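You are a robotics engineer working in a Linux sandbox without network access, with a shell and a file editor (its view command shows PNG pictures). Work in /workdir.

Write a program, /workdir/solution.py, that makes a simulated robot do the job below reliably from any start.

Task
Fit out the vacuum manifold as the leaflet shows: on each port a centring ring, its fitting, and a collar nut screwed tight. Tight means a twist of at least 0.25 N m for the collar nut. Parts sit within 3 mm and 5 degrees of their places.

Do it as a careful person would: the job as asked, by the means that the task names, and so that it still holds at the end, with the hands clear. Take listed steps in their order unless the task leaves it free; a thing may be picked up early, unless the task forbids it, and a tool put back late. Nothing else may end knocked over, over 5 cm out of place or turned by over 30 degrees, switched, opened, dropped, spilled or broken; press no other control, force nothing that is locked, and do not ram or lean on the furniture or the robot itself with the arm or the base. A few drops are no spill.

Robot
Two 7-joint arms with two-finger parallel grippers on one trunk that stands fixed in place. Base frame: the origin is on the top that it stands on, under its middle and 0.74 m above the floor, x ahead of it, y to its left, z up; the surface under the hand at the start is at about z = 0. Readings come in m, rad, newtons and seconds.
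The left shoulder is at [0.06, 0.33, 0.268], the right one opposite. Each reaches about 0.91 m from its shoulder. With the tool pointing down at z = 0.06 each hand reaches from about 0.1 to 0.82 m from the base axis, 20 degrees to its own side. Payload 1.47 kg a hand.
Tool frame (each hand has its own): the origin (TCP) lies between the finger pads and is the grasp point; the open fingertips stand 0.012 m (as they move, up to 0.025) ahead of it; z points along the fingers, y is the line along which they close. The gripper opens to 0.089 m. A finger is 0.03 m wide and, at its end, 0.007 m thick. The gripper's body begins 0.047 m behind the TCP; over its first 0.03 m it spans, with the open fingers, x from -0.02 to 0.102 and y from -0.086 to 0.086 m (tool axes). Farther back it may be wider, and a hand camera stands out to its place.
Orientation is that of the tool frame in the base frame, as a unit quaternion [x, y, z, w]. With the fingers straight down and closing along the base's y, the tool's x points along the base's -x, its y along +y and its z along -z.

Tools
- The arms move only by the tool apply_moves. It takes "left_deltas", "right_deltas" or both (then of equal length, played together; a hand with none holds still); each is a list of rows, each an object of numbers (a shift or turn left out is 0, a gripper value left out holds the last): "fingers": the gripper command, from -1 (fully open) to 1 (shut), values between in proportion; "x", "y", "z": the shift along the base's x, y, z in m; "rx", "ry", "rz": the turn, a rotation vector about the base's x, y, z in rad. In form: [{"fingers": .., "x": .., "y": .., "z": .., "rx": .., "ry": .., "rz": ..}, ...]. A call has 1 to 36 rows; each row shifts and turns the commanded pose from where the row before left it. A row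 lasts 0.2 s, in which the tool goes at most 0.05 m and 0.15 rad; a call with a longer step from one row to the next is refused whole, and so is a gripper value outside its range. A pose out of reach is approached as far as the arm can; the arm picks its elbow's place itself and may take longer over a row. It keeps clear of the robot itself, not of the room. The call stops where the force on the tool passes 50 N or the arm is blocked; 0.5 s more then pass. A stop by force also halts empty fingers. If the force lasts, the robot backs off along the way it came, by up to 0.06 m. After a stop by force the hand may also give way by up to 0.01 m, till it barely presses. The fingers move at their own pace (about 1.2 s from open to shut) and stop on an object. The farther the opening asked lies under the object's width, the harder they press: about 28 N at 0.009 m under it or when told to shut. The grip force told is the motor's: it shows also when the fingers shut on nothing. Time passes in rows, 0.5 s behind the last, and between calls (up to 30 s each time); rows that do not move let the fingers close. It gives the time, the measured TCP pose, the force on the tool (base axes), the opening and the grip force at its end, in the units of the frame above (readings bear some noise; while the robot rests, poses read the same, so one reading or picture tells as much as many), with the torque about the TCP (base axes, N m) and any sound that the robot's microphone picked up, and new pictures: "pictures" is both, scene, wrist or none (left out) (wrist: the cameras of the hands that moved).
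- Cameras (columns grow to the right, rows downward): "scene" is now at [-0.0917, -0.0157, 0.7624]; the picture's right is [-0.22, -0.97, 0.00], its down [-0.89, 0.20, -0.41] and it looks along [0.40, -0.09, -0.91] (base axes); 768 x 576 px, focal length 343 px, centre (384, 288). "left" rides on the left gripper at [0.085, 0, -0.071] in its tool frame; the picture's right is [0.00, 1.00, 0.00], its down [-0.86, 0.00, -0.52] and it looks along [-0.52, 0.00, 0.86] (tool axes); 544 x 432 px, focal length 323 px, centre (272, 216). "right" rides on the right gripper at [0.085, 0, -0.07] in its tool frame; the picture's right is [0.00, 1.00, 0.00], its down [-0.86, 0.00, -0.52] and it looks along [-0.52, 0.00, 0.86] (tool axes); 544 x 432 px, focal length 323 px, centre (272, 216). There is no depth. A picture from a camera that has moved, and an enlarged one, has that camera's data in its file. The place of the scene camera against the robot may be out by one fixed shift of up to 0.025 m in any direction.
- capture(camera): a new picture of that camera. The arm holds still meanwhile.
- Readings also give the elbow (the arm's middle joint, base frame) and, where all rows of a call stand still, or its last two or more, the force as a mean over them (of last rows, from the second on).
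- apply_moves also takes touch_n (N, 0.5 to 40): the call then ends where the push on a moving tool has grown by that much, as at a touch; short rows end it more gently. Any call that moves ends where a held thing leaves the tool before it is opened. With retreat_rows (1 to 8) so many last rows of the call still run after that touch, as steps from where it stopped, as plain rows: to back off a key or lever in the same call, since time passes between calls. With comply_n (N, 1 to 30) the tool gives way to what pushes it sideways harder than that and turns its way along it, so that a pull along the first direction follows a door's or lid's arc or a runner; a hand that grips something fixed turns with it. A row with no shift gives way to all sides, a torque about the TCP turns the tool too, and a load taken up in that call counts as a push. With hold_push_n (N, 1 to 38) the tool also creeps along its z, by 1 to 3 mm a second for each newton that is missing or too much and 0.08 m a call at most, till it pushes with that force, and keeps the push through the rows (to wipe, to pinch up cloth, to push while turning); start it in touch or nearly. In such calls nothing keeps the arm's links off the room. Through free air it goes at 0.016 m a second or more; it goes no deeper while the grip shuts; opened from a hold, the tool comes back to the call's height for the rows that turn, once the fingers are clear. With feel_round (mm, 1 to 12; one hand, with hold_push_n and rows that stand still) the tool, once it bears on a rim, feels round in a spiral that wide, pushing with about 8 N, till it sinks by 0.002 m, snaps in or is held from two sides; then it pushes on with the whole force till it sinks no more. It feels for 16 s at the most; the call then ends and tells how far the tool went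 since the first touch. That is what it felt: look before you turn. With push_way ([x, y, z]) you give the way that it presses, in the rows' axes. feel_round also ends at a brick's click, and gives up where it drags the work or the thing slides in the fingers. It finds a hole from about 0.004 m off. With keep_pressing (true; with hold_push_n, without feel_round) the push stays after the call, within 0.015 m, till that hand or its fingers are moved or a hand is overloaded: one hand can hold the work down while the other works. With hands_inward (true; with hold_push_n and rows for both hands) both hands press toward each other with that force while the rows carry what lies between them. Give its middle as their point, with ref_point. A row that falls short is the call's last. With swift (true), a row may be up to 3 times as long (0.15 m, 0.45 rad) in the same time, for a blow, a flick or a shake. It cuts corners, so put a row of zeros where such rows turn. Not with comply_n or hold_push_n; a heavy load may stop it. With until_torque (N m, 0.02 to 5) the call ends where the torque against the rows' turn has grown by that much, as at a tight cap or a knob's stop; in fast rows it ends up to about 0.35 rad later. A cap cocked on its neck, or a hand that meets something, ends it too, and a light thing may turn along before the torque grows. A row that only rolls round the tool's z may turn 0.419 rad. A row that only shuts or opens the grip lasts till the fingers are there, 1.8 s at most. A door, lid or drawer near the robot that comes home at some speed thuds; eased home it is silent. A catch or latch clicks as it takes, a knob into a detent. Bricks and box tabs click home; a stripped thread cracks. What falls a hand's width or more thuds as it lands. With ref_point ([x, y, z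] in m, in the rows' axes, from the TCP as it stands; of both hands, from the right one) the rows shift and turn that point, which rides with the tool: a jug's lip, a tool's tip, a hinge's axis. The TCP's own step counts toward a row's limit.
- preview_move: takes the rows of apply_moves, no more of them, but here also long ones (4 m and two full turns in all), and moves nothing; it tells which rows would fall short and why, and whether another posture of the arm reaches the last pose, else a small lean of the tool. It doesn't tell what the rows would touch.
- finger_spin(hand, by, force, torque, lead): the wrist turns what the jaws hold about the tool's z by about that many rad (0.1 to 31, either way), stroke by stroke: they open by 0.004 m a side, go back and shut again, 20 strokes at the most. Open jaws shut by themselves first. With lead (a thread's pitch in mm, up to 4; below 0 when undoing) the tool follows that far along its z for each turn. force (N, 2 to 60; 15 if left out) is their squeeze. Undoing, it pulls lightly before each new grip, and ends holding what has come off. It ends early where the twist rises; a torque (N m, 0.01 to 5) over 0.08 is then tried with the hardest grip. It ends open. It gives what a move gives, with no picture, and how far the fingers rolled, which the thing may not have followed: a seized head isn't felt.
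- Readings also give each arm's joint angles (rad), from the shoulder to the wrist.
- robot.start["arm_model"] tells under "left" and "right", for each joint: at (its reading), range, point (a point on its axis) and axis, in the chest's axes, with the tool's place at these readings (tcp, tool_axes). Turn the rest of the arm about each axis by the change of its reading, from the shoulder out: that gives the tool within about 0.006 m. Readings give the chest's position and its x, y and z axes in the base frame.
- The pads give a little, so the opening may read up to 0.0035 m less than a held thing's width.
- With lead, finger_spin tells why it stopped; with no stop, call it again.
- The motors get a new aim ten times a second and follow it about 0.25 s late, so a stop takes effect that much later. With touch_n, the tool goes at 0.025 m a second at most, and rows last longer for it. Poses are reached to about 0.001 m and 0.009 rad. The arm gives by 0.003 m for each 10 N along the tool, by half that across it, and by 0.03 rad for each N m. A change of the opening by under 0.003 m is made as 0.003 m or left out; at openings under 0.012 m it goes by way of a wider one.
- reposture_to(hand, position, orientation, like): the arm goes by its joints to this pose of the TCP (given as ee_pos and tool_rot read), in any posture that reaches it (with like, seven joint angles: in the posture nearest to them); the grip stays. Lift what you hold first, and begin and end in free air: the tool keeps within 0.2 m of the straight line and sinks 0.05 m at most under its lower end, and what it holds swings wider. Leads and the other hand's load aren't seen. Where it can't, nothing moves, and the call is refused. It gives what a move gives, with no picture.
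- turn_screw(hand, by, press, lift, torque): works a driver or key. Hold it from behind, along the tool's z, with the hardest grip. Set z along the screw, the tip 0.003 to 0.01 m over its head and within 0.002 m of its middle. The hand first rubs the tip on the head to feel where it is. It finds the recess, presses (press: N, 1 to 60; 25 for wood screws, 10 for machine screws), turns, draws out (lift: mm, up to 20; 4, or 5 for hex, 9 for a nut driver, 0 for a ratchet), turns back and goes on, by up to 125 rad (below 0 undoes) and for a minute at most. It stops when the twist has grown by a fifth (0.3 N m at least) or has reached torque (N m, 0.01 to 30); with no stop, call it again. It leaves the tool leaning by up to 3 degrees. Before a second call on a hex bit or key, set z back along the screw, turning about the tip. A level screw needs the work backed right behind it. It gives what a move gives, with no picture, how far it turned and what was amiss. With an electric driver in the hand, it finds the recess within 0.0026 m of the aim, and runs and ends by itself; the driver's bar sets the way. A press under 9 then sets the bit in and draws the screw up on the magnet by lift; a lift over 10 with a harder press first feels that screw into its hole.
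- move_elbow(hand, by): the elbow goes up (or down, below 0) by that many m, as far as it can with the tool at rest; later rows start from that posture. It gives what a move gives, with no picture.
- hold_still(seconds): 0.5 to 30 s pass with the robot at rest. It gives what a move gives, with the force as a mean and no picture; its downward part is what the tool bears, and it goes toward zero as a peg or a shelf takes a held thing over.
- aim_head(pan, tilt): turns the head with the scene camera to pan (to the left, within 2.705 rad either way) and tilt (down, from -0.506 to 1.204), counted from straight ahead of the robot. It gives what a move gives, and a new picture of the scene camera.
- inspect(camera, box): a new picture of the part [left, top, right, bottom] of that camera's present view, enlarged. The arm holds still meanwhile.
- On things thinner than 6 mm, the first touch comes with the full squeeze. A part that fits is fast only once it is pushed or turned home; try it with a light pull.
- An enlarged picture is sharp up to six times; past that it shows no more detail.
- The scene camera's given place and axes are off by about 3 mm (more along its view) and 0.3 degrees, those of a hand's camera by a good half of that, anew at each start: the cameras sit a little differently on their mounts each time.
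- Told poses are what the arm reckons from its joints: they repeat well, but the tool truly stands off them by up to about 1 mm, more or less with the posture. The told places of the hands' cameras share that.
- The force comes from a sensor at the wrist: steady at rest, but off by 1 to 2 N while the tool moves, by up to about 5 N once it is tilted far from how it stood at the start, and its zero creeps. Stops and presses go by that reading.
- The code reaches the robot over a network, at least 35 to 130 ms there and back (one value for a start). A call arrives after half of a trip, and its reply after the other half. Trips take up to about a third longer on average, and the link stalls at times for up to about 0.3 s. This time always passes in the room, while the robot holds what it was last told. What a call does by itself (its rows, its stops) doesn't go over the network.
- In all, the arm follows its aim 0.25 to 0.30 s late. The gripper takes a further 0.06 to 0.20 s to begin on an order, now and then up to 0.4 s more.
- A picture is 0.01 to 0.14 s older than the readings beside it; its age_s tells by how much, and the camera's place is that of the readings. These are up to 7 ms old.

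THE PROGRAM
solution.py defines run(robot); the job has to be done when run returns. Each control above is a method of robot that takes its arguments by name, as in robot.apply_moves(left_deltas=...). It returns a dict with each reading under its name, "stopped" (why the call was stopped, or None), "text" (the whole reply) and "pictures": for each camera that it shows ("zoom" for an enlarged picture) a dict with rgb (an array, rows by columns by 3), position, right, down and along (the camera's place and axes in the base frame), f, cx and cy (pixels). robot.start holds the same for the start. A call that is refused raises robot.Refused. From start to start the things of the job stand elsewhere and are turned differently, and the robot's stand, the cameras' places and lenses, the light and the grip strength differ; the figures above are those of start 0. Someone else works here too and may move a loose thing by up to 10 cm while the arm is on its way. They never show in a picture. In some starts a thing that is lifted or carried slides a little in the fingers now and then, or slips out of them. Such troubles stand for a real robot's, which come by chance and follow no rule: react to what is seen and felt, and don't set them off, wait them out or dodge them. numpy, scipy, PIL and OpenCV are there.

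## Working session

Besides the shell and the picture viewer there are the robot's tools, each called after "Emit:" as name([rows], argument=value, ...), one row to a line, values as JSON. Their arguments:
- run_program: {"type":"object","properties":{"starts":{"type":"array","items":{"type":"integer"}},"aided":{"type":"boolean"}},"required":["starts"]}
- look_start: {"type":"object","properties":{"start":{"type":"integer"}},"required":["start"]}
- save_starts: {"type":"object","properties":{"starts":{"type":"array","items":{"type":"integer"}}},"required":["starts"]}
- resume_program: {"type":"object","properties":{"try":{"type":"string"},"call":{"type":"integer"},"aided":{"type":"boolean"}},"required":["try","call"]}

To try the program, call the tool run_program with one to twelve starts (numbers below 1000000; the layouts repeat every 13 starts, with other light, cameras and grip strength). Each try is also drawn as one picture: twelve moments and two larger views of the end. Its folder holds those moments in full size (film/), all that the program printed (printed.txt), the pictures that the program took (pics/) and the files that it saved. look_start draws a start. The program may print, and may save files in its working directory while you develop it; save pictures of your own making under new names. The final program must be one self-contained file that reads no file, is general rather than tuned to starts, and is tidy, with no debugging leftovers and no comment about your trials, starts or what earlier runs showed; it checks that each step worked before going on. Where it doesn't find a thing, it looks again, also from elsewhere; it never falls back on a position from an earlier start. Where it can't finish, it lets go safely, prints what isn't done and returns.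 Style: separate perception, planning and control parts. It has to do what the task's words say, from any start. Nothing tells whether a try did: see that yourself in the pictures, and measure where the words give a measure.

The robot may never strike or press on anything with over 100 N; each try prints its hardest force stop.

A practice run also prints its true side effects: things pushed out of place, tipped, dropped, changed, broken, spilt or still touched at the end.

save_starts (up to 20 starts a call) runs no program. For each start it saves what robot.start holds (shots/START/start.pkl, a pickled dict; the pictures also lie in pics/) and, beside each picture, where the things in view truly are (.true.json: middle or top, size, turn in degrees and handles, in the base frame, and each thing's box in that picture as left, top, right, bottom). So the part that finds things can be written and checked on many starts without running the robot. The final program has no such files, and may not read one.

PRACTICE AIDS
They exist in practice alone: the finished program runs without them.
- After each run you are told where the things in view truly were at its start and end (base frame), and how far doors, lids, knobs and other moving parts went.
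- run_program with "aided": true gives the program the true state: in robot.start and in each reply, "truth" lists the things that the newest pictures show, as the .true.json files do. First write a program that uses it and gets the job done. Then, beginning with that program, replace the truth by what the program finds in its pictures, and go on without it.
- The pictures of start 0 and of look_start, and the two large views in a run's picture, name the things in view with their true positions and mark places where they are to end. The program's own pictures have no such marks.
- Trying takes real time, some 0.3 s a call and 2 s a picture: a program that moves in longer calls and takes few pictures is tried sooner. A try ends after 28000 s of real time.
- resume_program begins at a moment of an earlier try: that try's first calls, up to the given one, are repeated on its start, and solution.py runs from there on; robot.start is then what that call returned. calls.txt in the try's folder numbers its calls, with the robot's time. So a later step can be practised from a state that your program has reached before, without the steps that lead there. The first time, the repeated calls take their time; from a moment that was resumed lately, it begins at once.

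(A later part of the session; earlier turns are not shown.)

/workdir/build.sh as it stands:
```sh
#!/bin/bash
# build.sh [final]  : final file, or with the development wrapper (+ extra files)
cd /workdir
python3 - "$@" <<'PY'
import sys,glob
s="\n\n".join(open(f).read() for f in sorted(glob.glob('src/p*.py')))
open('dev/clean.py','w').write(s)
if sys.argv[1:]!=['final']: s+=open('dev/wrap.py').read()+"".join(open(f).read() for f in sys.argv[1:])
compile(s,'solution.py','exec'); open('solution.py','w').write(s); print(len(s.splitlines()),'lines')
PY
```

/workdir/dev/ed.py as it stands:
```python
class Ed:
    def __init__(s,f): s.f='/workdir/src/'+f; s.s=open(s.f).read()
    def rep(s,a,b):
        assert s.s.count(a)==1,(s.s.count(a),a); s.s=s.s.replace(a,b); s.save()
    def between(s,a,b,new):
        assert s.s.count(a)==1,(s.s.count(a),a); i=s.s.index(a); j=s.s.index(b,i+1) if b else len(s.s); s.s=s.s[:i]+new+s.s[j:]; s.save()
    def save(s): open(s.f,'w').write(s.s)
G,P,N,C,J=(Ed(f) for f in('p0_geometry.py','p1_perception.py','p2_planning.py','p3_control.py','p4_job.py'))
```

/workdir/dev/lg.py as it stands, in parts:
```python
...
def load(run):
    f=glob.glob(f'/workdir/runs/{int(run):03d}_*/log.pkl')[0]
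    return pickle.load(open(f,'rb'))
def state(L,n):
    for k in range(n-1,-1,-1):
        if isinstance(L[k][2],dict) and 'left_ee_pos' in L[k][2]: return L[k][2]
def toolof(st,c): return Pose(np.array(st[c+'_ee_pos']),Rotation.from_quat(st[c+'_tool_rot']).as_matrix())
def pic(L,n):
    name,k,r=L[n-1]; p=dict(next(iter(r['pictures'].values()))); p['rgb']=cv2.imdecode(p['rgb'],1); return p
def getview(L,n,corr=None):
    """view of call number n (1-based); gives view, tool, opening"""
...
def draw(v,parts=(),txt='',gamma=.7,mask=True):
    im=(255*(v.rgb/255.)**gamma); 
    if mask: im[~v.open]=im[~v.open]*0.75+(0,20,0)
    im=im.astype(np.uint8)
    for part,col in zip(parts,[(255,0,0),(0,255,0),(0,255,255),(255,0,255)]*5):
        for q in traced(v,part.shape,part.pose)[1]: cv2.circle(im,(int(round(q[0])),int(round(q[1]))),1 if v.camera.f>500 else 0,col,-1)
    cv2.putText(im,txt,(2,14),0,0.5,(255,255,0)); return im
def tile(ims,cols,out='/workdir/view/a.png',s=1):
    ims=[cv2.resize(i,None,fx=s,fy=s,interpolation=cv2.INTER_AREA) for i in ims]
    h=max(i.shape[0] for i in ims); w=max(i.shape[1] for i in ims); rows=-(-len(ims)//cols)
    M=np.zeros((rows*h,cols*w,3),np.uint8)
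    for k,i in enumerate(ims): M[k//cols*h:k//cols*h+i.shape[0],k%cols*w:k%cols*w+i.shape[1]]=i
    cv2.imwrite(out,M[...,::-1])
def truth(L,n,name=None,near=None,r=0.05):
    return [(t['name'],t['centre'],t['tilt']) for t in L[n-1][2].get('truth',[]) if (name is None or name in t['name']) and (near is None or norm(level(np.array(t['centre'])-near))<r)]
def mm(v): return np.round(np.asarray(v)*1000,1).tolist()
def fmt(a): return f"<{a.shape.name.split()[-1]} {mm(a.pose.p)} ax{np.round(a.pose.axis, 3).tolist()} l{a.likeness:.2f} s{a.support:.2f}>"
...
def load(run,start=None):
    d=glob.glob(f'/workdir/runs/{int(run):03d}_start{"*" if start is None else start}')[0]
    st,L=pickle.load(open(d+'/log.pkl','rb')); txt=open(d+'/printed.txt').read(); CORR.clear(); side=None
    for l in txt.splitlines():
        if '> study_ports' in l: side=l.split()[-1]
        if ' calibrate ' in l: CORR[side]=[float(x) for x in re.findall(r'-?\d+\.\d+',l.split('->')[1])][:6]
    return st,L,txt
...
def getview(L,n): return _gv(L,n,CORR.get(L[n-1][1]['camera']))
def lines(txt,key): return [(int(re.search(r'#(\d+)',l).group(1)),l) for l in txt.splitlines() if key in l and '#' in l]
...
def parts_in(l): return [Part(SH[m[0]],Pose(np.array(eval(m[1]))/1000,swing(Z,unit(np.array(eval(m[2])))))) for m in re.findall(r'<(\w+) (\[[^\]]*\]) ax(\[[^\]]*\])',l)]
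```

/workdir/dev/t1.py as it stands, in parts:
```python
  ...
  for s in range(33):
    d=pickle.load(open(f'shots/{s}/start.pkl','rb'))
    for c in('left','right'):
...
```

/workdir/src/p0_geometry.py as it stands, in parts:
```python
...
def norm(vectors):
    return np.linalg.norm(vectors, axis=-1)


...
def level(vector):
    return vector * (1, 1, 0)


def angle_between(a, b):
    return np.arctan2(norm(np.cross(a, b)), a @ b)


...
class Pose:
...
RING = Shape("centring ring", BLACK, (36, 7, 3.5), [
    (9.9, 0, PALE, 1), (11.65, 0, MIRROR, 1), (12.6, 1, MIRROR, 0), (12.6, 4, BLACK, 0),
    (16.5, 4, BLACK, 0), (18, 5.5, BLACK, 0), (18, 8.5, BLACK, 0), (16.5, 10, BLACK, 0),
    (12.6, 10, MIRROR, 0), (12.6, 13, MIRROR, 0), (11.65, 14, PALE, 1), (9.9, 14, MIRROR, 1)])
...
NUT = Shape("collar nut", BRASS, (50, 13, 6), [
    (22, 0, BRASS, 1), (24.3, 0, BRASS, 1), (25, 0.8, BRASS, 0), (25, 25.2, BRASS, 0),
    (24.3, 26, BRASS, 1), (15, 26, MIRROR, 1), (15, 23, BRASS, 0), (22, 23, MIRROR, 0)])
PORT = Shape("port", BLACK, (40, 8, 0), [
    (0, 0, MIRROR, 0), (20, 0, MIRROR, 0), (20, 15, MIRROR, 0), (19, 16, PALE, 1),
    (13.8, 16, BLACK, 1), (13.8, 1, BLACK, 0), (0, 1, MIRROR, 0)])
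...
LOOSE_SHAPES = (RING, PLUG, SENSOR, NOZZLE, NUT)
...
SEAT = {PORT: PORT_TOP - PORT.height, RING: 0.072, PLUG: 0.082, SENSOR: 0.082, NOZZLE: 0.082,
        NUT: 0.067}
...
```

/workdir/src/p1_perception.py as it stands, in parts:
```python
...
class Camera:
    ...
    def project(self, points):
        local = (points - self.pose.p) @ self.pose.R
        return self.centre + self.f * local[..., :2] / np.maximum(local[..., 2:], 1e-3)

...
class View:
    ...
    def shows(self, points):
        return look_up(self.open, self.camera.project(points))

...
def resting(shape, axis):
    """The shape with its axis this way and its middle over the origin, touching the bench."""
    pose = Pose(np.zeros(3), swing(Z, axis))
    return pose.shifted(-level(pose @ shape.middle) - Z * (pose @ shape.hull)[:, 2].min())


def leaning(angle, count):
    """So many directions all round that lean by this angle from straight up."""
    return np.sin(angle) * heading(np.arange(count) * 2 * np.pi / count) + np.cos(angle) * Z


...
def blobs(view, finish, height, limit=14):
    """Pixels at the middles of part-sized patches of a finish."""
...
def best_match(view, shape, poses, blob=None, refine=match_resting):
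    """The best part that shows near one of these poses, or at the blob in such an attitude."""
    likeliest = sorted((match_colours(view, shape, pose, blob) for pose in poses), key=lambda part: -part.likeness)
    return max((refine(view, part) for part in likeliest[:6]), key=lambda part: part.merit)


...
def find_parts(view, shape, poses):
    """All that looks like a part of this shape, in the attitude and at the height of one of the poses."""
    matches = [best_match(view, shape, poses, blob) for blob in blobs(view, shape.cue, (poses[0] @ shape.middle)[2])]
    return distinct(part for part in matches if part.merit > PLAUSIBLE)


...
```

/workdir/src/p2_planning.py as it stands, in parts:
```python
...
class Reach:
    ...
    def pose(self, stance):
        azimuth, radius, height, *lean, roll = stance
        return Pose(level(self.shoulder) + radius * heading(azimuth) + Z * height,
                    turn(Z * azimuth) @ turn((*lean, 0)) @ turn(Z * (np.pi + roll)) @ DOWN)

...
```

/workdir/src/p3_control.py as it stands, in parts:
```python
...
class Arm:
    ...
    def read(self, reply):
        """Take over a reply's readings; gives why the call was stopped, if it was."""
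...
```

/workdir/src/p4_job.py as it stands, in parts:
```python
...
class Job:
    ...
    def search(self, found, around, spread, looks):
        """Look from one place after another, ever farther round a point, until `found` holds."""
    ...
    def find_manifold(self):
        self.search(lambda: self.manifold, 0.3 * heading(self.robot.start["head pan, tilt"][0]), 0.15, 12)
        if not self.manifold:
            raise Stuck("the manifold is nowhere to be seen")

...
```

```bash
cd /workdir && cat > /tmp/a.py <<'EOF'
exec(open('/workdir/dev/lg.py').read())
def show(L,a,b,side):
    for n in range(a,b+1):
        name,k,r=L[n-1]
        if name=='preview_move': continue
        rows=k.get(side+'_deltas',[])
        print(n,name,len(rows),mm([sum(x.get(c,0) for x in rows) for c in 'xyz']),{a:b for a,b in k.items() if 'deltas' not in a and a!='box'},r.get('time_s'),r.get(side+'_ee_pos'),r.get(side+'_ft_force'),r.get(side+'_opening'),(r['stopped'] or '')[:75],[(t['name'][-6:],t['centre'],t['tilt']) for t in r.get('truth',[]) if t['centre'][2]>0.07 and t['name'] in [s.name for s in LOOSE_SHAPES] and norm(level(np.array(t['centre'])-state(L,n)[side+'_ee_pos']))<0.03])
st,L,txt=load(11,5); show(L,165,170,'right')
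st,L,txt=load(11,12); show(L,237,245,'right')
EOF
python3 /tmp/a.py; sed -n '2,8p' /tmp/a.py | head -6 >> dev/lg.py;  grep -v PREVIEW runs/011_start5/printed.txt | grep -A16 "#170" | cut -c1-200 | grep -v "confirm\|approach"
```

```text
165 inspect 0 [0, 0, 0] {'camera': 'right'} None None None None  [('g ring', [0.26, -0.108, 0.079], 0), ('sensor', [0.26, -0.108, 0.161], 0)]
166 apply_moves 4 [0.3, 0.1, -45.6] {} 230.0 [0.2599, -0.108, 0.136] [0.2, 0.0, -1.0] 0.0267  [('g ring', [0.26, -0.108, 0.079], 0), ('sensor', [0.259, -0.108, 0.116], 0)]
167 apply_moves 11 [0.2, -0.0, -9.0] {'touch_n': 3} 233.0 [0.2597, -0.109, 0.1276] [0.2, 0.2, -1.3] 0.0267 stopped in row 11 (right hand): the force on the tool passed its limit at 5 [('g ring', [0.26, -0.108, 0.079], 0), ('sensor', [0.259, -0.109, 0.109], 0)]
168 hold_still 0 [0, 0, 0] {'seconds': 0.5} 234.1 [0.2596, -0.1088, 0.1278] [0.2, 0.2, -1.3] 0.0267  [('g ring', [0.26, -0.108, 0.079], 0), ('sensor', [0.259, -0.109, 0.109], 0)]
169 apply_moves 3 [-0.0, 0.2, 50.2] {'touch_n': 15} 236.9 [0.2603, -0.1089, 0.1784] [0.3, 0.0, -1.2] 0.0267  [('g ring', [0.263, -0.11, 0.082], 18), ('sensor', [0.259, -0.109, 0.159], 0)]
170 capture 0 [0, 0, 0] {'camera': 'right'} None None None None  [('g ring', [0.263, -0.11, 0.082], 18), ('sensor', [0.259, -0.109, 0.159], 0)]
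237 apply_moves 4 [0.5, 0.7, -45.7] {} 305.3 [0.2614, -0.3179, 0.1628] [0.1, 0.1, -1.1] 0.0493  [('t plug', [0.261, -0.318, 0.106], 0), ('g ring', [0.261, -0.318, 0.079], 0), ('ar nut', [0.261, -0.318, 0.146], 0)]
238 apply_moves 2 [-0.2, 0.2, 0.1] {} 306.3 [0.261, -0.3178, 0.1627] [0.0, 0.0, -1.2] 0.0493  [('t plug', [0.261, -0.318, 0.106], 0), ('g ring', [0.261, -0.318, 0.079], 0), ('ar nut', [0.261, -0.318, 0.146], 0)]
239 apply_moves 3 [0.0, 0.2, -53.3] {'touch_n': 3} 309.2 [0.2608, -0.3173, 0.1098] [0.4, 0.1, -1.1] 0.0493  [('t plug', [0.261, -0.318, 0.106], 0), ('g ring', [0.261, -0.318, 0.079], 0), ('ar nut', [0.26, -0.317, 0.093], 0)]
240 apply_moves 10 [0.1, -0.1, -8.1] {'touch_n': 3} 310.8 [0.2604, -0.3176, 0.1067] [1.0, -1.3, -0.7] 0.0487 stopped in row 5 (right hand): the force on the tool changed by as much as  [('t plug', [0.261, -0.318, 0.106], 0), ('g ring', [0.261, -0.318, 0.079], 0), ('ar nut', [0.26, -0.318, 0.086], 0)]
241 apply_moves 7 [0.7, 0.1, -5.2] {'touch_n': 3} 311.6 [0.2604, -0.3176, 0.1067] [0.8, -0.4, -2.4] 0.0487 stopped in row 1 (right hand): the force on the tool changed by as much as  [('t plug', [0.261, -0.318, 0.106], 0), ('g ring', [0.261, -0.318, 0.079], 0), ('ar nut', [0.26, -0.318, 0.086], 0)]
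242 apply_moves 7 [0.0, 0.0, 102.2] {} 312.6 [0.2599, -0.3172, 0.1092] [0.3, 0.0, -1.7] 0.0487 stopped in row 3 (right hand): the force on the tool passed its limit at 57 [('t plug', [0.261, -0.318, 0.106], 0), ('g ring', [0.261, -0.318, 0.079], 0), ('ar nut', [0.26, -0.318, 0.086], 0)]
243 hold_still 0 [0, 0, 0] {'seconds': 0.5} 313.6 [0.2599, -0.3172, 0.1092] [0.6, -0.3, -2.1] 0.0487  [('t plug', [0.261, -0.318, 0.106], 0), ('g ring', [0.261, -0.318, 0.079], 0), ('ar nut', [0.26, -0.318, 0.086], 0)]
244 apply_moves 3 [0.2, -0.2, 50.0] {'touch_n': 15} 314.7 [0.2599, -0.3172, 0.1094] [-0.4, 0.3, 0.3] 0.0487 stopped in row 1 (right hand): the force on the tool changed by as much as  [('t plug', [0.261, -0.318, 0.106], 0), ('g ring', [0.261, -0.318, 0.079], 0), ('ar nut', [0.26, -0.318, 0.086], 0)]
245 capture 0 [0, 0, 0] {'camera': 'right'} None None None None  [('t plug', [0.261, -0.318, 0.106], 0), ('g ring', [0.261, -0.318, 0.079], 0), ('ar nut', [0.26, -0.318, 0.086], 0)]
[237 #170]    look  -> . -sensor
[237 #170] > set_down right
[245 #174] > lose <sensor [390.0, -0.0, -1.0] ax[-0.007, 0.002, 1.0] l1.00 s1.00>
[248 #178]    look  -> . +<sensor [389.7, 0.3, -0.0] ax[0.0, 0.0, 1.0] l0.91 s0.95>
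[248 #178] > pick_up [<sensor [389.7, 0.3, -0.0] ax[0.0, 0.0, 1.0] l0.91 s0.95>]
[250 #181]    look  -> . 
[256 #185]    grip right <sensor [390.0, 0.1, -0.0] ax[0.0, 0.0, 1.0] l0.91 s0.95> -> True tcp[389.6, -0.3, 47.2] F[0.2, 0.3, -0.2] op0.0267 sq27.7 held<sensor [389.7, -0.4, 0.0] ax[0.001, 0.001, 1.0]
[258 #186] > put_on 1
[260 #189]    find_held <pose [260.0, -108.0, 182.5]> <sensor [0.3, 0.0, 47.2] ax[-0.004, -0.0, -1.0] l1.00 s1.00> 0.0267 -> <sensor [0.5, -0.3, 47.2] ax[-0.004, 0.0, -1.0] l1.00 s0.83> 
[260 #189]    line_up 1 <ring [260.0, -108.1, 72.0] ax[0.0, 0.0, 1.0] l1.00 s1.00> -> <ring [261.5, -108.8, 72.0] ax[0.0, 0.0, 1.0] l0.82 s0.61> 
[266 #193]    lower_onto <ring [261.5, -108.8, 72.0] ax[0.0, 0.0, 1.0] l0.82 s0.61> -> False tcp[261.7, -108.3, 133.1] F[0.4, 0.4, -1.4] op0.0267 sq27.3 held<sensor [262.3, -108.2, 85.9] ax[-0.004, 0.
[269 #196]    find_held <pose [260.2, -109.0, 183.1]> <sensor [0.5, -0.3, 47.2] ax[-0.004, 0.0, -1.0] l1.00 s0.83> 0.0267 -> <sensor [0.2, -0.2, 47.2] ax[-0.004, 0.0, -1.0] l1.00 s0.81> 
[269 #196]    line_up 1 <ring [260.0, -108.1, 72.0] ax[0.0, 0.0, 1.0] l1.00 s1.00> -> <ring [260.5, -107.8, 72.0] ax[0.0, 0.0, 1.0] l0.76 s0.86> 
```

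```bash
cd /workdir && cat > dev/drops.py <<'EOF'
exec(open('/workdir/dev/lg.py').read())
names=[s.name for s in LOOSE_SHAPES]
for d in sorted(sum((glob.glob(f'/workdir/runs/{int(r):03d}_start*') for r in sys.argv[1:]),[])):
    run,s=d.split('/')[-1].split('_start'); st,L,txt=load(run,s)
    grips=lines(txt,'   grip ')
    for n,l in lines(txt,'left the tool'):
        g,gl=[x for x in grips if x[0]<=n][-1]; side=gl.split()[3]; r=L[n-1][2]; p=parts_in(gl)[0]
        rows=L[n-1][1][side+'_deltas']; k=int(re.search(r'row (\d+)',l).group(1))
        got=[(x[0],x[1]) for x in lines(txt,'+<'+p.shape.name.split()[-1]) if x[0]>n][:1]
        print(run,s,side,p.shape.name,'#',n,'dt %.1f'%(r['time_s']-L[g-1][2]['time_s']),'row',k,'/',len(rows),mm([rows[max(k-2,0)].get(c,0) for c in 'xyz']),'tcp',r[side+'_ee_pos'],'->',[(t[1],t[2]) for t in truth(L,n+2,p.shape.name,np.array(r[side+'_ee_pos']),0.15)],'found',[(a,fmt([q for q in parts_in(b) if q.shape is p.shape][0])[:-13]) for a,b in got])
    for n,l in lines(txt,'find_held'):
        a,b=parts_in(l)[:2]
        if (norm(a.middle-b.middle)>0.0016 or angle_between(a.pose.axis,b.pose.axis)>0.02) and float(l.split(' s')[-1][:4])>0.55: print('   slide',run,s,n,l[l.index('> <')+2:].replace('l1.00 ','')[:150])
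EOF
python3 dev/drops.py 11
```

```text
011 11 right vacuum sensor # 135 dt 1.5 row 4 / 4 [-0.0, 0.0, 15.2] tcp [0.1923, 0.1827, 0.0929] -> [([0.193, 0.195, 0.026], 0)] found [(140, '<sensor [193.7, 194.8, 0.0] ax[0.0, 0.0, 1.0]')]
011 12 right centring ring # 85 dt 5.1 row 10 / 23 [16.3, -23.9, 0.0] tcp [0.2922, -0.1881, 0.1542] -> [([0.261, -0.318, 0.079], 0), ([0.408, -0.115, 0.007], 180)] found [(93, '<ring [408.1, -114.2, 0.0] ax[0.0, 0.0, 1.0]')]
   slide 011 12 149 <plug [-0.2, 0.0, 46.8] ax[0.002, 0.0, -1.0] s1.00> 0.0252 -> <plug [-1.1, 0.0, 50.6] ax[0.052, 0.0, -0.999] s0.99> 
011 5 right collar nut # 228 dt 1.4 row 5 / 5 [0.1, -0.0, 15.1] tcp [0.3717, -0.1122, 0.0908] -> [([0.365, -0.12, 0.013], 0)] found [(233, '<nut [364.6, -119.7, 0.0] ax[0.0, 0.0, 1.0]')]
   slide 011 5 149 <plug [0.8, 0.0, 47.3] ax[0.0, -0.0, -1.0] s1.00> 0.0252 -> <plug [2.9, -0.5, 55.3] ax[0.017, -0.0, -1.0] s0.92> 
011 6 right centring ring # 399 dt 2.2 row 5 / 5 [-0.1, -0.1, 16.0] tcp [0.1735, 0.0948, 0.0921] -> [([0.134, 0.076, 0.007], 0)] found [(405, '<ring [133.6, 75.9, -0.0] ax[0.0, 0.0, 1.0]')]
011 6 right centring ring # 687 dt 5.2 row 6 / 6 [-0.0, 0.0, 0.0] tcp [0.205, 0.0897, 0.0979] -> [] found [(694, '<ring [-39.2, -72.2, 5.5] ax[-0.472, -0.008, 0.882]')]
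   slide 011 7 150 <nozzle [1.3, 0.0, 44.9] ax[0.0, -0.0, -1.0] s1.00> 0.0160 -> <nozzle [-0.3, 0.2, 46.1] ax[0.044, 0.0, -0.999] s0.78> 
011 8 right collar nut # 226 dt 1.6 row 5 / 5 [0.0, -0.0, 15.2] tcp [0.3298, -0.3294, 0.0898] -> [([0.343, -0.255, 0.013], 180)] found [(231, '<nut [342.6, -254.2, 26.0] ax[0.0, -0.0, -1.0]')]
011 8 right collar nut # 266 dt 1.4 row 4 / 4 [0.1, -0.0, 17.1] tcp [0.3434, -0.3802, 0.0909] -> [([0.415, -0.366, 0.025], 90)] found [(271, '<nut [417.0, -351.1, 25.0] ax[-0.038, -0.999, -0.002]')]
011 9 left centring ring # 63 dt 3.6 row 7 / 7 [0.0, 0.0, 0.0] tcp [0.2582, -0.0184, 0.1531] -> [([0.258, -0.017, 0.182], 0)] found [(74, '<ring [370.1, 79.4, 14.0] ax[0.0, -0.0, -1.0]')]
011 9 right centring ring # 208 dt 3.7 row 8 / 12 [-14.1, -23.3, 0.0] tcp [0.2937, -0.0569, 0.1532] -> [([0.323, -0.005, 0.007], 0), ([0.26, -0.018, 0.079], 0)] found [(217, '<ring [276.1, -10.7, 19.6] ax[0.964, 0.0, -0.265]')]
011 9 right vacuum sensor # 305 dt 3.8 row 9 / 17 [-13.2, -26.9, 0.0] tcp [0.3643, 0.0624, 0.2223] -> [([0.391, 0.113, 0.026], 0)] found [(309, '<sensor [389.7, 112.7, 0.0] ax[0.0, 0.0, 1.0]')]
   slide 011 9 102 <ring [0.1, 0.0, 27.4] ax[-0.005, -0.0, -1.0] s1.00> 0.0319 -> <ring [2.2, -0.3, 27.4] ax[-0.005, -0.0, -1.0] s0.70> 
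   slide 011 9 210 <ring [0.6, 0.0, 27.5] ax[-0.002, -0.0, -1.0] s1.00> 0.0307 -> <ring [-2.3, -0.7, 37.0] ax[-0.129, 0.0, -0.992] s0.59> 
```

```bash
cd /workdir && cat > dev/news.py <<'EOF'
exec(open('/workdir/dev/lg.py').read())
good={};bad=[]
for d in sorted(sum((glob.glob(f'/workdir/runs/{int(r):03d}_start*') for r in sys.argv[1:]),[])):
    run,s=d.split('/')[-1].split('_start'); st,L,txt=load(run,s)
    for n,l in lines(txt,'   look '):
        for p,(lk,su) in zip(parts_in(l),re.findall(r' l(\d\.\d\d) s(\d\.\d\d)',l)):
            t=[t for k in (n,n-1) if isinstance(L[k-1][2],dict) for t in truth(L,k,p.shape.name,p.middle,0.015)]
            if t: good.setdefault((p.shape.name,bool(p.tilt>0.1)),[]).append((float(lk),float(su),float(lk)+float(su)))
            if not t or abs(abs(90-t[0][2])-abs(90-np.degrees(p.tilt)))>12: bad.append((round(float(lk)+float(su),2),lk,su,f'{run}/{s}#{n}',p.shape.name[-4:],round(p.tilt,1),bool(t)))
for k,x in good.items(): print(k,len(x),np.percentile(x,[0,10,50],axis=0).round(2).T.tolist())
print(len(bad)); [print(*b) for b in sorted(bad)[::-1][:8]]
EOF
python3 dev/news.py 11; grep -v PREVIEW runs/011_start6/printed.txt | grep "grip \|Trying\|> set_down\|> lose\|+<ring" | cut -c1-150 | head -24
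```

```text
('vacuum sensor', False) 17 [[0.85, 0.86, 0.91], [0.88, 0.89, 0.94], [1.73, 1.78, 1.84]]
('collar nut', False) 48 [[0.74, 0.86, 0.93], [0.65, 0.79, 0.85], [1.55, 1.69, 1.77]]
('vent plug', False) 13 [[0.85, 0.92, 0.95], [0.82, 0.86, 0.89], [1.75, 1.8, 1.83]]
('hose nozzle', False) 13 [[0.84, 0.86, 0.91], [0.75, 0.78, 0.82], [1.66, 1.7, 1.72]]
('centring ring', False) 66 [[0.73, 0.86, 0.96], [0.91, 0.93, 0.98], [1.73, 1.82, 1.92]]
('centring ring', True) 17 [[0.74, 0.76, 0.86], [0.43, 0.51, 0.69], [1.26, 1.29, 1.47]]
('collar nut', True) 3 [[0.76, 0.79, 0.9], [0.5, 0.53, 0.65], [1.26, 1.32, 1.55]]
27
2.0 1.00 1.00 011/6#262 ring 0.0 False
1.85 0.89 0.96 011/6#177 ring 0.0 False
1.5 0.91 0.59 011/6#224 ring 1.9 False
1.49 0.95 0.54 011/9#217 ring 1.9 False
1.49 0.93 0.56 011/9#217 ring 1.8 False
1.47 0.78 0.69 011/6#552 ring 1.9 True
1.46 0.86 0.60 011/6#161 ring 1.9 False
1.45 0.96 0.49 011/6#676 ring 1.9 False
[13 #16]    look  -> . +<sensor [316.7, -45.9, -0.0] ax[0.0, 0.0, 1.0] l0.93 s0.94> +<ring [268.7, 29.4, 0.0] ax[0.0, 0.0, 1.0] l0.97 s0.98> +<plug [3
[82 #55]    grip left <ring [264.9, 28.7, 0.0] ax[0.0, 0.0, 1.0] l0.97 s0.98> -> True tcp[265.0, 29.1, 27.6] F[-0.2, 0.0, 1.2] op0.032 sq2.3 held<ring
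[117 #74]    grip right <ring [94.1, 119.4, 0.0] ax[0.0, 0.0, 1.0] l0.87 s0.94> -> True tcp[94.3, 118.8, 28.0] F[-0.4, -0.5, 1.4] op0.032 sq2.9 held<r
[154 #97]    grip left <ring [59.6, -79.1, 0.0] ax[0.0, 0.0, 1.0] l0.92 s0.97> -> True tcp[59.5, -76.7, 30.0] F[0.8, -0.8, 1.0] op0.032 sq2.5 held<rin
[156 #98] > set_down left
[164 #102] > lose <ring [210.4, 69.6, -0.5] ax[-0.006, 0.003, 1.0] l1.00 s1.00>
[167 #106]    look  -> . +<ring [210.6, 69.6, 0.0] ax[0.0, 0.0, 1.0] l0.97 s1.00> -ring
[176 #113]    grip left <ring [210.4, 69.5, 0.0] ax[0.0, 0.0, 1.0] l0.97 s1.00> -> True tcp[210.9, 69.8, 28.2] F[0.4, 0.0, 1.0] op0.032 sq2.6 held<rin
Trying again: there is no clear way for the hand.
[182 #117] > set_down left
[190 #122] > lose <ring [210.0, 69.7, 0.0] ax[-0.001, -0.001, 1.0] l1.00 s1.00>
[193 #126]    look  -> . +<ring [210.2, 70.3, 14.0] ax[0.0, -0.0, -1.0] l0.96 s1.00>
[201 #131]    look  -> . +<ring [209.8, 69.9, 0.0] ax[0.0, 0.0, 1.0] l0.99 s1.00> -ring
[208 #135]    grip left <ring [209.9, 69.9, 14.0] ax[0.0, -0.0, -1.0] l0.96 s1.00> -> True tcp[225.4, 67.4, 26.7] F[1.1, 0.0, 1.0] op0.0316 sq3.0 held
[210 #136] > set_down left
[219 #140] > lose <ring [293.2, 48.2, 17.8] ax[0.985, 0.171, 0.001] l1.00 s1.00>
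[222 #146]    look  -> . +<ring [311.7, 48.3, 19.7] ax[-0.958, -0.019, -0.285] l0.79 s0.50>
[226 #149] > lose <ring [209.8, 69.9, 0.0] ax[0.0, 0.0, 1.0] l0.99 s1.00>
Trying again: the centring ring is no longer where it was.
[229 #153]    look  -> . +<ring [307.2, 56.2, 19.5] ax[-0.857, -0.444, -0.262] l0.90 s0.43> -ring
[239 #157] > lose <ring [307.2, 56.2, 19.5] ax[-0.857, -0.444, -0.262] l0.90 s0.43>
Trying again: the centring ring is no longer where it was.
[242 #161]    look  -> . +<ring [226.2, -30.8, 19.8] ax[-0.0, 0.948, -0.319] l0.86 s0.60> +<ring [293.8, 50.3, 19.6] ax[0.958, 0.08, -0.274] l0.75 s0.
[253 #168]    grip left <ring [294.4, 49.1, 18.5] ax[0.983, 0.156, -0.097] l0.75 s0.51> -> True tcp[306.7, 50.3, 39.4] F[0.9, 0.0, 0.8] op0.0316 sq3.9
```

```bash
cd /workdir && cat > /tmp/e.py <<'EOF'
exec(open('/workdir/dev/ed.py').read())
P.between("@lru_cache\ndef fallen_poses","def blobs(",'''@lru_cache
def fallen_poses(shape):
    """The ways in which a part can come to rest on the bench, apart from upright."""
    if shape is RING:
        return [resting(shape, axis) for axis in (*leaning(np.pi / 2, 16)[:8], *leaning(0.5, 6))]
    lying = min(np.arange(np.pi / 2, 1.9, 0.02), key=lambda angle: (resting(shape, leaning(angle, 1)[0]) @ shape.middle)[2])
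    return [resting(shape, axis) for axis in (-Z, *leaning(lying, 16), *leaning(0.5, 6))]


''')
EOF
python3 /tmp/e.py; bash build.sh; cat > /tmp/a.py <<'EOF'
exec(open('/workdir/dev/lg.py').read())
ims=[]
for s,sh,mx in ((8,NUT,4),(6,RING,4)):
    st,L,txt=load(11,s); c=0
    for n,l in lines(txt,'   look '):
        for p in parts_in(l):
            if p.shape is not sh or p.tilt<0.1 or c>=mx: continue
            for k in (n,n-1):
                if L[k-1][0]!='inspect': continue
                t=truth(L,k,sh.name,p.middle,0.02)
                if not t or (sh is RING and abs(t[0][2]-90)>30): continue
                v=getview(L,k)[0]; q=best_match(v,sh,fallen_poses(sh),v.camera.project(np.array(t[0][1])))
                print(s,k,t,fmt(q),mm(q.middle)); im=draw(v,[q],mask=False); ims.append(im[20:412,76:468]); c+=1; break
tile(ims,4,s=0.8)
EOF
python3 /tmp/a.py
```

```text
1687 lines
8 231 [('collar nut', [0.343, -0.255, 0.013], 180)] <nut [346.8, -283.3, 25.0] ax[1.0, 0.0, 0.0] l0.45 s0.00> [359.8, -283.3, 25.0]
8 250 [('collar nut', [0.345, -0.37, 0.025], 90)] <nut [6.1, -530.9, 26.0] ax[0.0, -0.0, -1.0] l0.45 s0.00> [6.1, -530.9, 13.0]
8 271 [('collar nut', [0.416, -0.366, 0.025], 90)] <nut [406.7, -365.8, 25.0] ax[1.0, 0.0, 0.0] l0.45 s0.00> [419.7, -365.8, 25.0]
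6 146 [('centring ring', [0.3, 0.049, 0.018], 90)] <ring [-1172942712.6, 815668958.3, 771266.2] ax[-0.24, -0.415, 0.878] l0.45 s0.00> [-1172942714.3, 815668955.4, 771272.4]
6 153 [('centring ring', [0.3, 0.049, 0.018], 90)] <ring [290.7, 43.7, 18.0] ax[0.924, 0.383, 0.0] l0.45 s0.00> [297.1, 46.3, 18.0]
6 161 [('centring ring', [0.3, 0.049, 0.018], 90)] <ring [297.6, 42.5, 18.0] ax[0.383, 0.924, 0.0] l0.45 s0.00> [300.3, 49.0, 18.0]
6 218 [('centring ring', [0.121, 0.122, 0.018], 90)] <ring [-5556960.6, 7905135.9, 931317.2] ax[0.924, 0.383, 0.0] l0.45 s0.00> [-5556954.1, 7905138.5, 931317.2]
```

View /workdir/view/a.png

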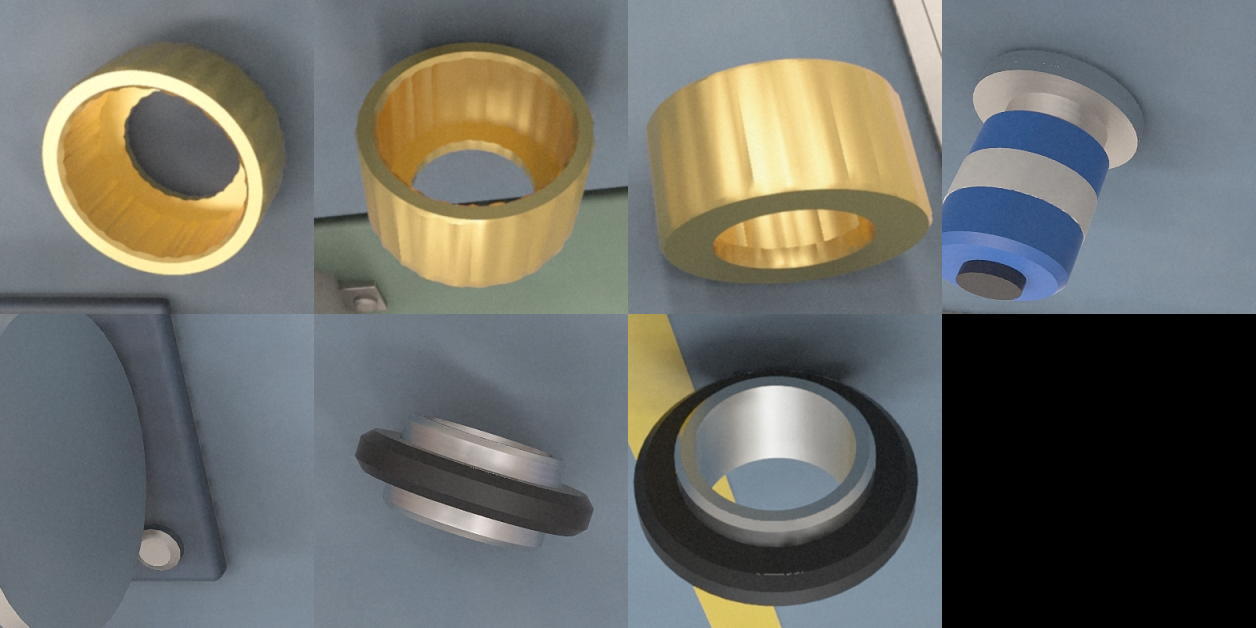

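```bash
cd /workdir && sed -i "s/l.split('->')\[1\])\]\[:6\]/re.split(r' n\\\\d+ ',l)[1])][:6]/" dev/lg.py && grep -n "calibrate" dev/lg.py && cat > /tmp/b.py <<'EOF'
exec(open('/workdir/dev/lg.py').read())
st,L,txt=load(11,1); print(st['head pan, tilt'])
for n in range(1,len(L)+1):
    if L[n-1][0]=='capture':
        v=getview(L,n)[0]; ps=find_parts(v,PORT,[Pose(Z*SEAT[PORT])])
        tr=[best_match(v,PORT,[Pose(np.array([0.26,y,0.06]))]) for y in (-0.318,-0.408,-0.498)]
        if ps or any(v.shows(p.middle) for p in tr): print(n,[fmt(p).replace('ax[0.0, 0.0, 1.0]','') for p in ps],[(round(v.shows(p.hull).mean(),1),round(p.likeness,2),round(p.support,2)) for p in tr])
for s in range(13): print(pickle.load(open(f'shots/{s}/start.pkl','rb'))['head pan, tilt'],end=' ')
EOF
python3 /tmp/b.py | sed 's/np.float64//g'
```

```text
44:        if ' calibrate ' in l: CORR[side]=[float(x) for x in re.findall(r'-?\d+\.\d+',re.split(r' n\d+ ',l)[1])][:6]
[-0.648, 1.07]Traceback (most recent call last):
  File "/tmp/b.py", line 5, in <module>
    v=getview(L,n)[0]; ps=find_parts(v,PORT,[Pose(Z*SEAT[PORT])])
      ~~~~~~~^^^^^
  File "<string>", line 48, in getview
  File "<string>", line 20, in getview
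  File "<string>", line 9, in toolof
TypeError: 'NoneType' object is not subscriptable
```

```bash
cd /workdir && python3 - <<'EOF'
s=open('dev/lg.py').read()
s=s.replace("return L[k][2]\n","return L[k][2]\n    return START[0]\nSTART=[None]\n",1).replace("CORR.clear(); side=None","CORR.clear(); side=None; START[0]=st")
open('dev/lg.py','w').write(s)
EOF
python3 /tmp/b.py | sed 's/np.float64//g'; echo; python3 /tmp/a.py
```

```text
[-0.648, 1.07]
4 ['<port [257.3, -498.0, 60.0]  l0.91 s0.63>', '<port [511.7, -1056.5, 60.0]  l0.61 s0.51>'] [((0.0), 0.45, 0.0), ((0.0), 0.45, 0.0), ((1.0), 0.89, 0.64)]
13 ['<port [261.6, -409.1, 60.0]  l0.78 s0.84>', '<port [260.8, -319.2, 60.0]  l0.89 s0.59>'] [((1.0), 0.89, 0.58), ((0.6), 0.78, 0.82), ((0.0), 0.45, 0.0)]
18 ['<port [261.3, -318.3, 60.0]  l0.84 s0.58>'] [((1.0), 0.85, 0.62), ((0.2), 0.53, 0.0), ((0.0), 0.45, 0.0)]
23 ['<port [263.9, -406.9, 60.0]  l0.89 s0.68>', '<port [263.3, -317.4, 60.0]  l0.88 s0.67>'] [((1.0), 0.89, 0.67), ((1.0), 0.89, 0.68), ((0.4), 0.63, 0.86)]
27 [] [((0.0), 0.45, 0.0), ((0.3), 0.51, 0.0), ((1.0), 0.92, 0.63)]
33 ['<port [261.7, 126.1, 60.0]  l0.69 s0.37>'] [((1.0), 0.87, 0.65), ((1.0), 0.88, 0.62), ((0.6), 0.62, 0.69)]
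37 ['<port [257.3, -499.8, 60.0]  l0.91 s0.71>', '<port [256.8, -410.1, 60.0]  l0.80 s0.73>'] [((0.0), 0.45, 0.0), ((0.7), 0.8, 0.72), ((1.0), 0.91, 0.69)]
43 ['<port [265.1, -319.9, 60.0]  l0.88 s0.72>'] [((1.0), 0.89, 0.71), ((1.0), 0.87, 0.65), ((0.9), 0.82, 0.62)]
50 ['<port [260.4, 217.9, 60.0]  l0.72 s0.32>'] [((0.0), 0.45, 0.0), ((0.0), 0.45, 0.0), ((0.0), 0.45, 0.0)]
59 ['<port [257.4, 215.6, 60.0]  l0.64 s0.38>'] [((0.0), 0.45, 0.0), ((0.0), 0.45, 0.0), ((0.0), 0.45, 0.0)]
[-0.225, 1.147] [-0.648, 1.07] [-0.311, 1.086] [-0.101, 1.133] [-0.276, 1.145] [-0.117, 1.138] [-0.133, 1.18] [-0.234, 1.15] [-0.178, 1.108] [-0.103, 1.061] [0.141, 1.196] [-0.202, 1.122] [-0.75, 1.061] 
8 231 [('collar nut', [0.343, -0.255, 0.013], 180)] <nut [342.6, -254.1, 26.0] ax[0.0, -0.0, -1.0] l0.90 s0.64> [342.6, -254.1, 13.0]
8 250 [('collar nut', [0.345, -0.37, 0.025], 90)] <nut [344.5, -356.5, 25.0] ax[-0.033, -0.999, 0.002] l0.76 s0.50> [344.1, -369.5, 25.0]
8 271 [('collar nut', [0.416, -0.366, 0.025], 90)] <nut [417.0, -351.1, 25.0] ax[-0.038, -0.999, -0.003] l0.94 s0.93> [416.6, -364.1, 25.0]
6 146 [('centring ring', [0.3, 0.049, 0.018], 90)] <ring [290.6, 28.0, 18.0] ax[0.707, 0.707, 0.0] l0.48 s0.00> [295.6, 32.9, 18.0]
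6 153 [('centring ring', [0.3, 0.049, 0.018], 90)] <ring [292.2, 41.4, 18.0] ax[0.707, 0.707, 0.0] l0.45 s0.00> [297.2, 46.4, 18.0]
6 161 [('centring ring', [0.3, 0.049, 0.018], 90)] <ring [291.4, 46.9, 18.2] ax[0.921, 0.389, -0.025] l0.83 s0.51> [297.8, 49.7, 18.0]
6 218 [('centring ring', [0.121, 0.122, 0.018], 90)] <ring [113.6, 124.0, 17.7] ax[0.985, -0.173, -0.002] l0.75 s0.98> [120.5, 122.8, 17.7]
```

```bash
cd /workdir && sed -i 's/((8,NUT,4),(6,RING,4))/((8,NUT,2),)/; s/tile(ims,4,s=0.8)/tile(ims,2,s=1.3)/' /tmp/a.py && python3 /tmp/a.py >/dev/null
```

```text
(no output)
```

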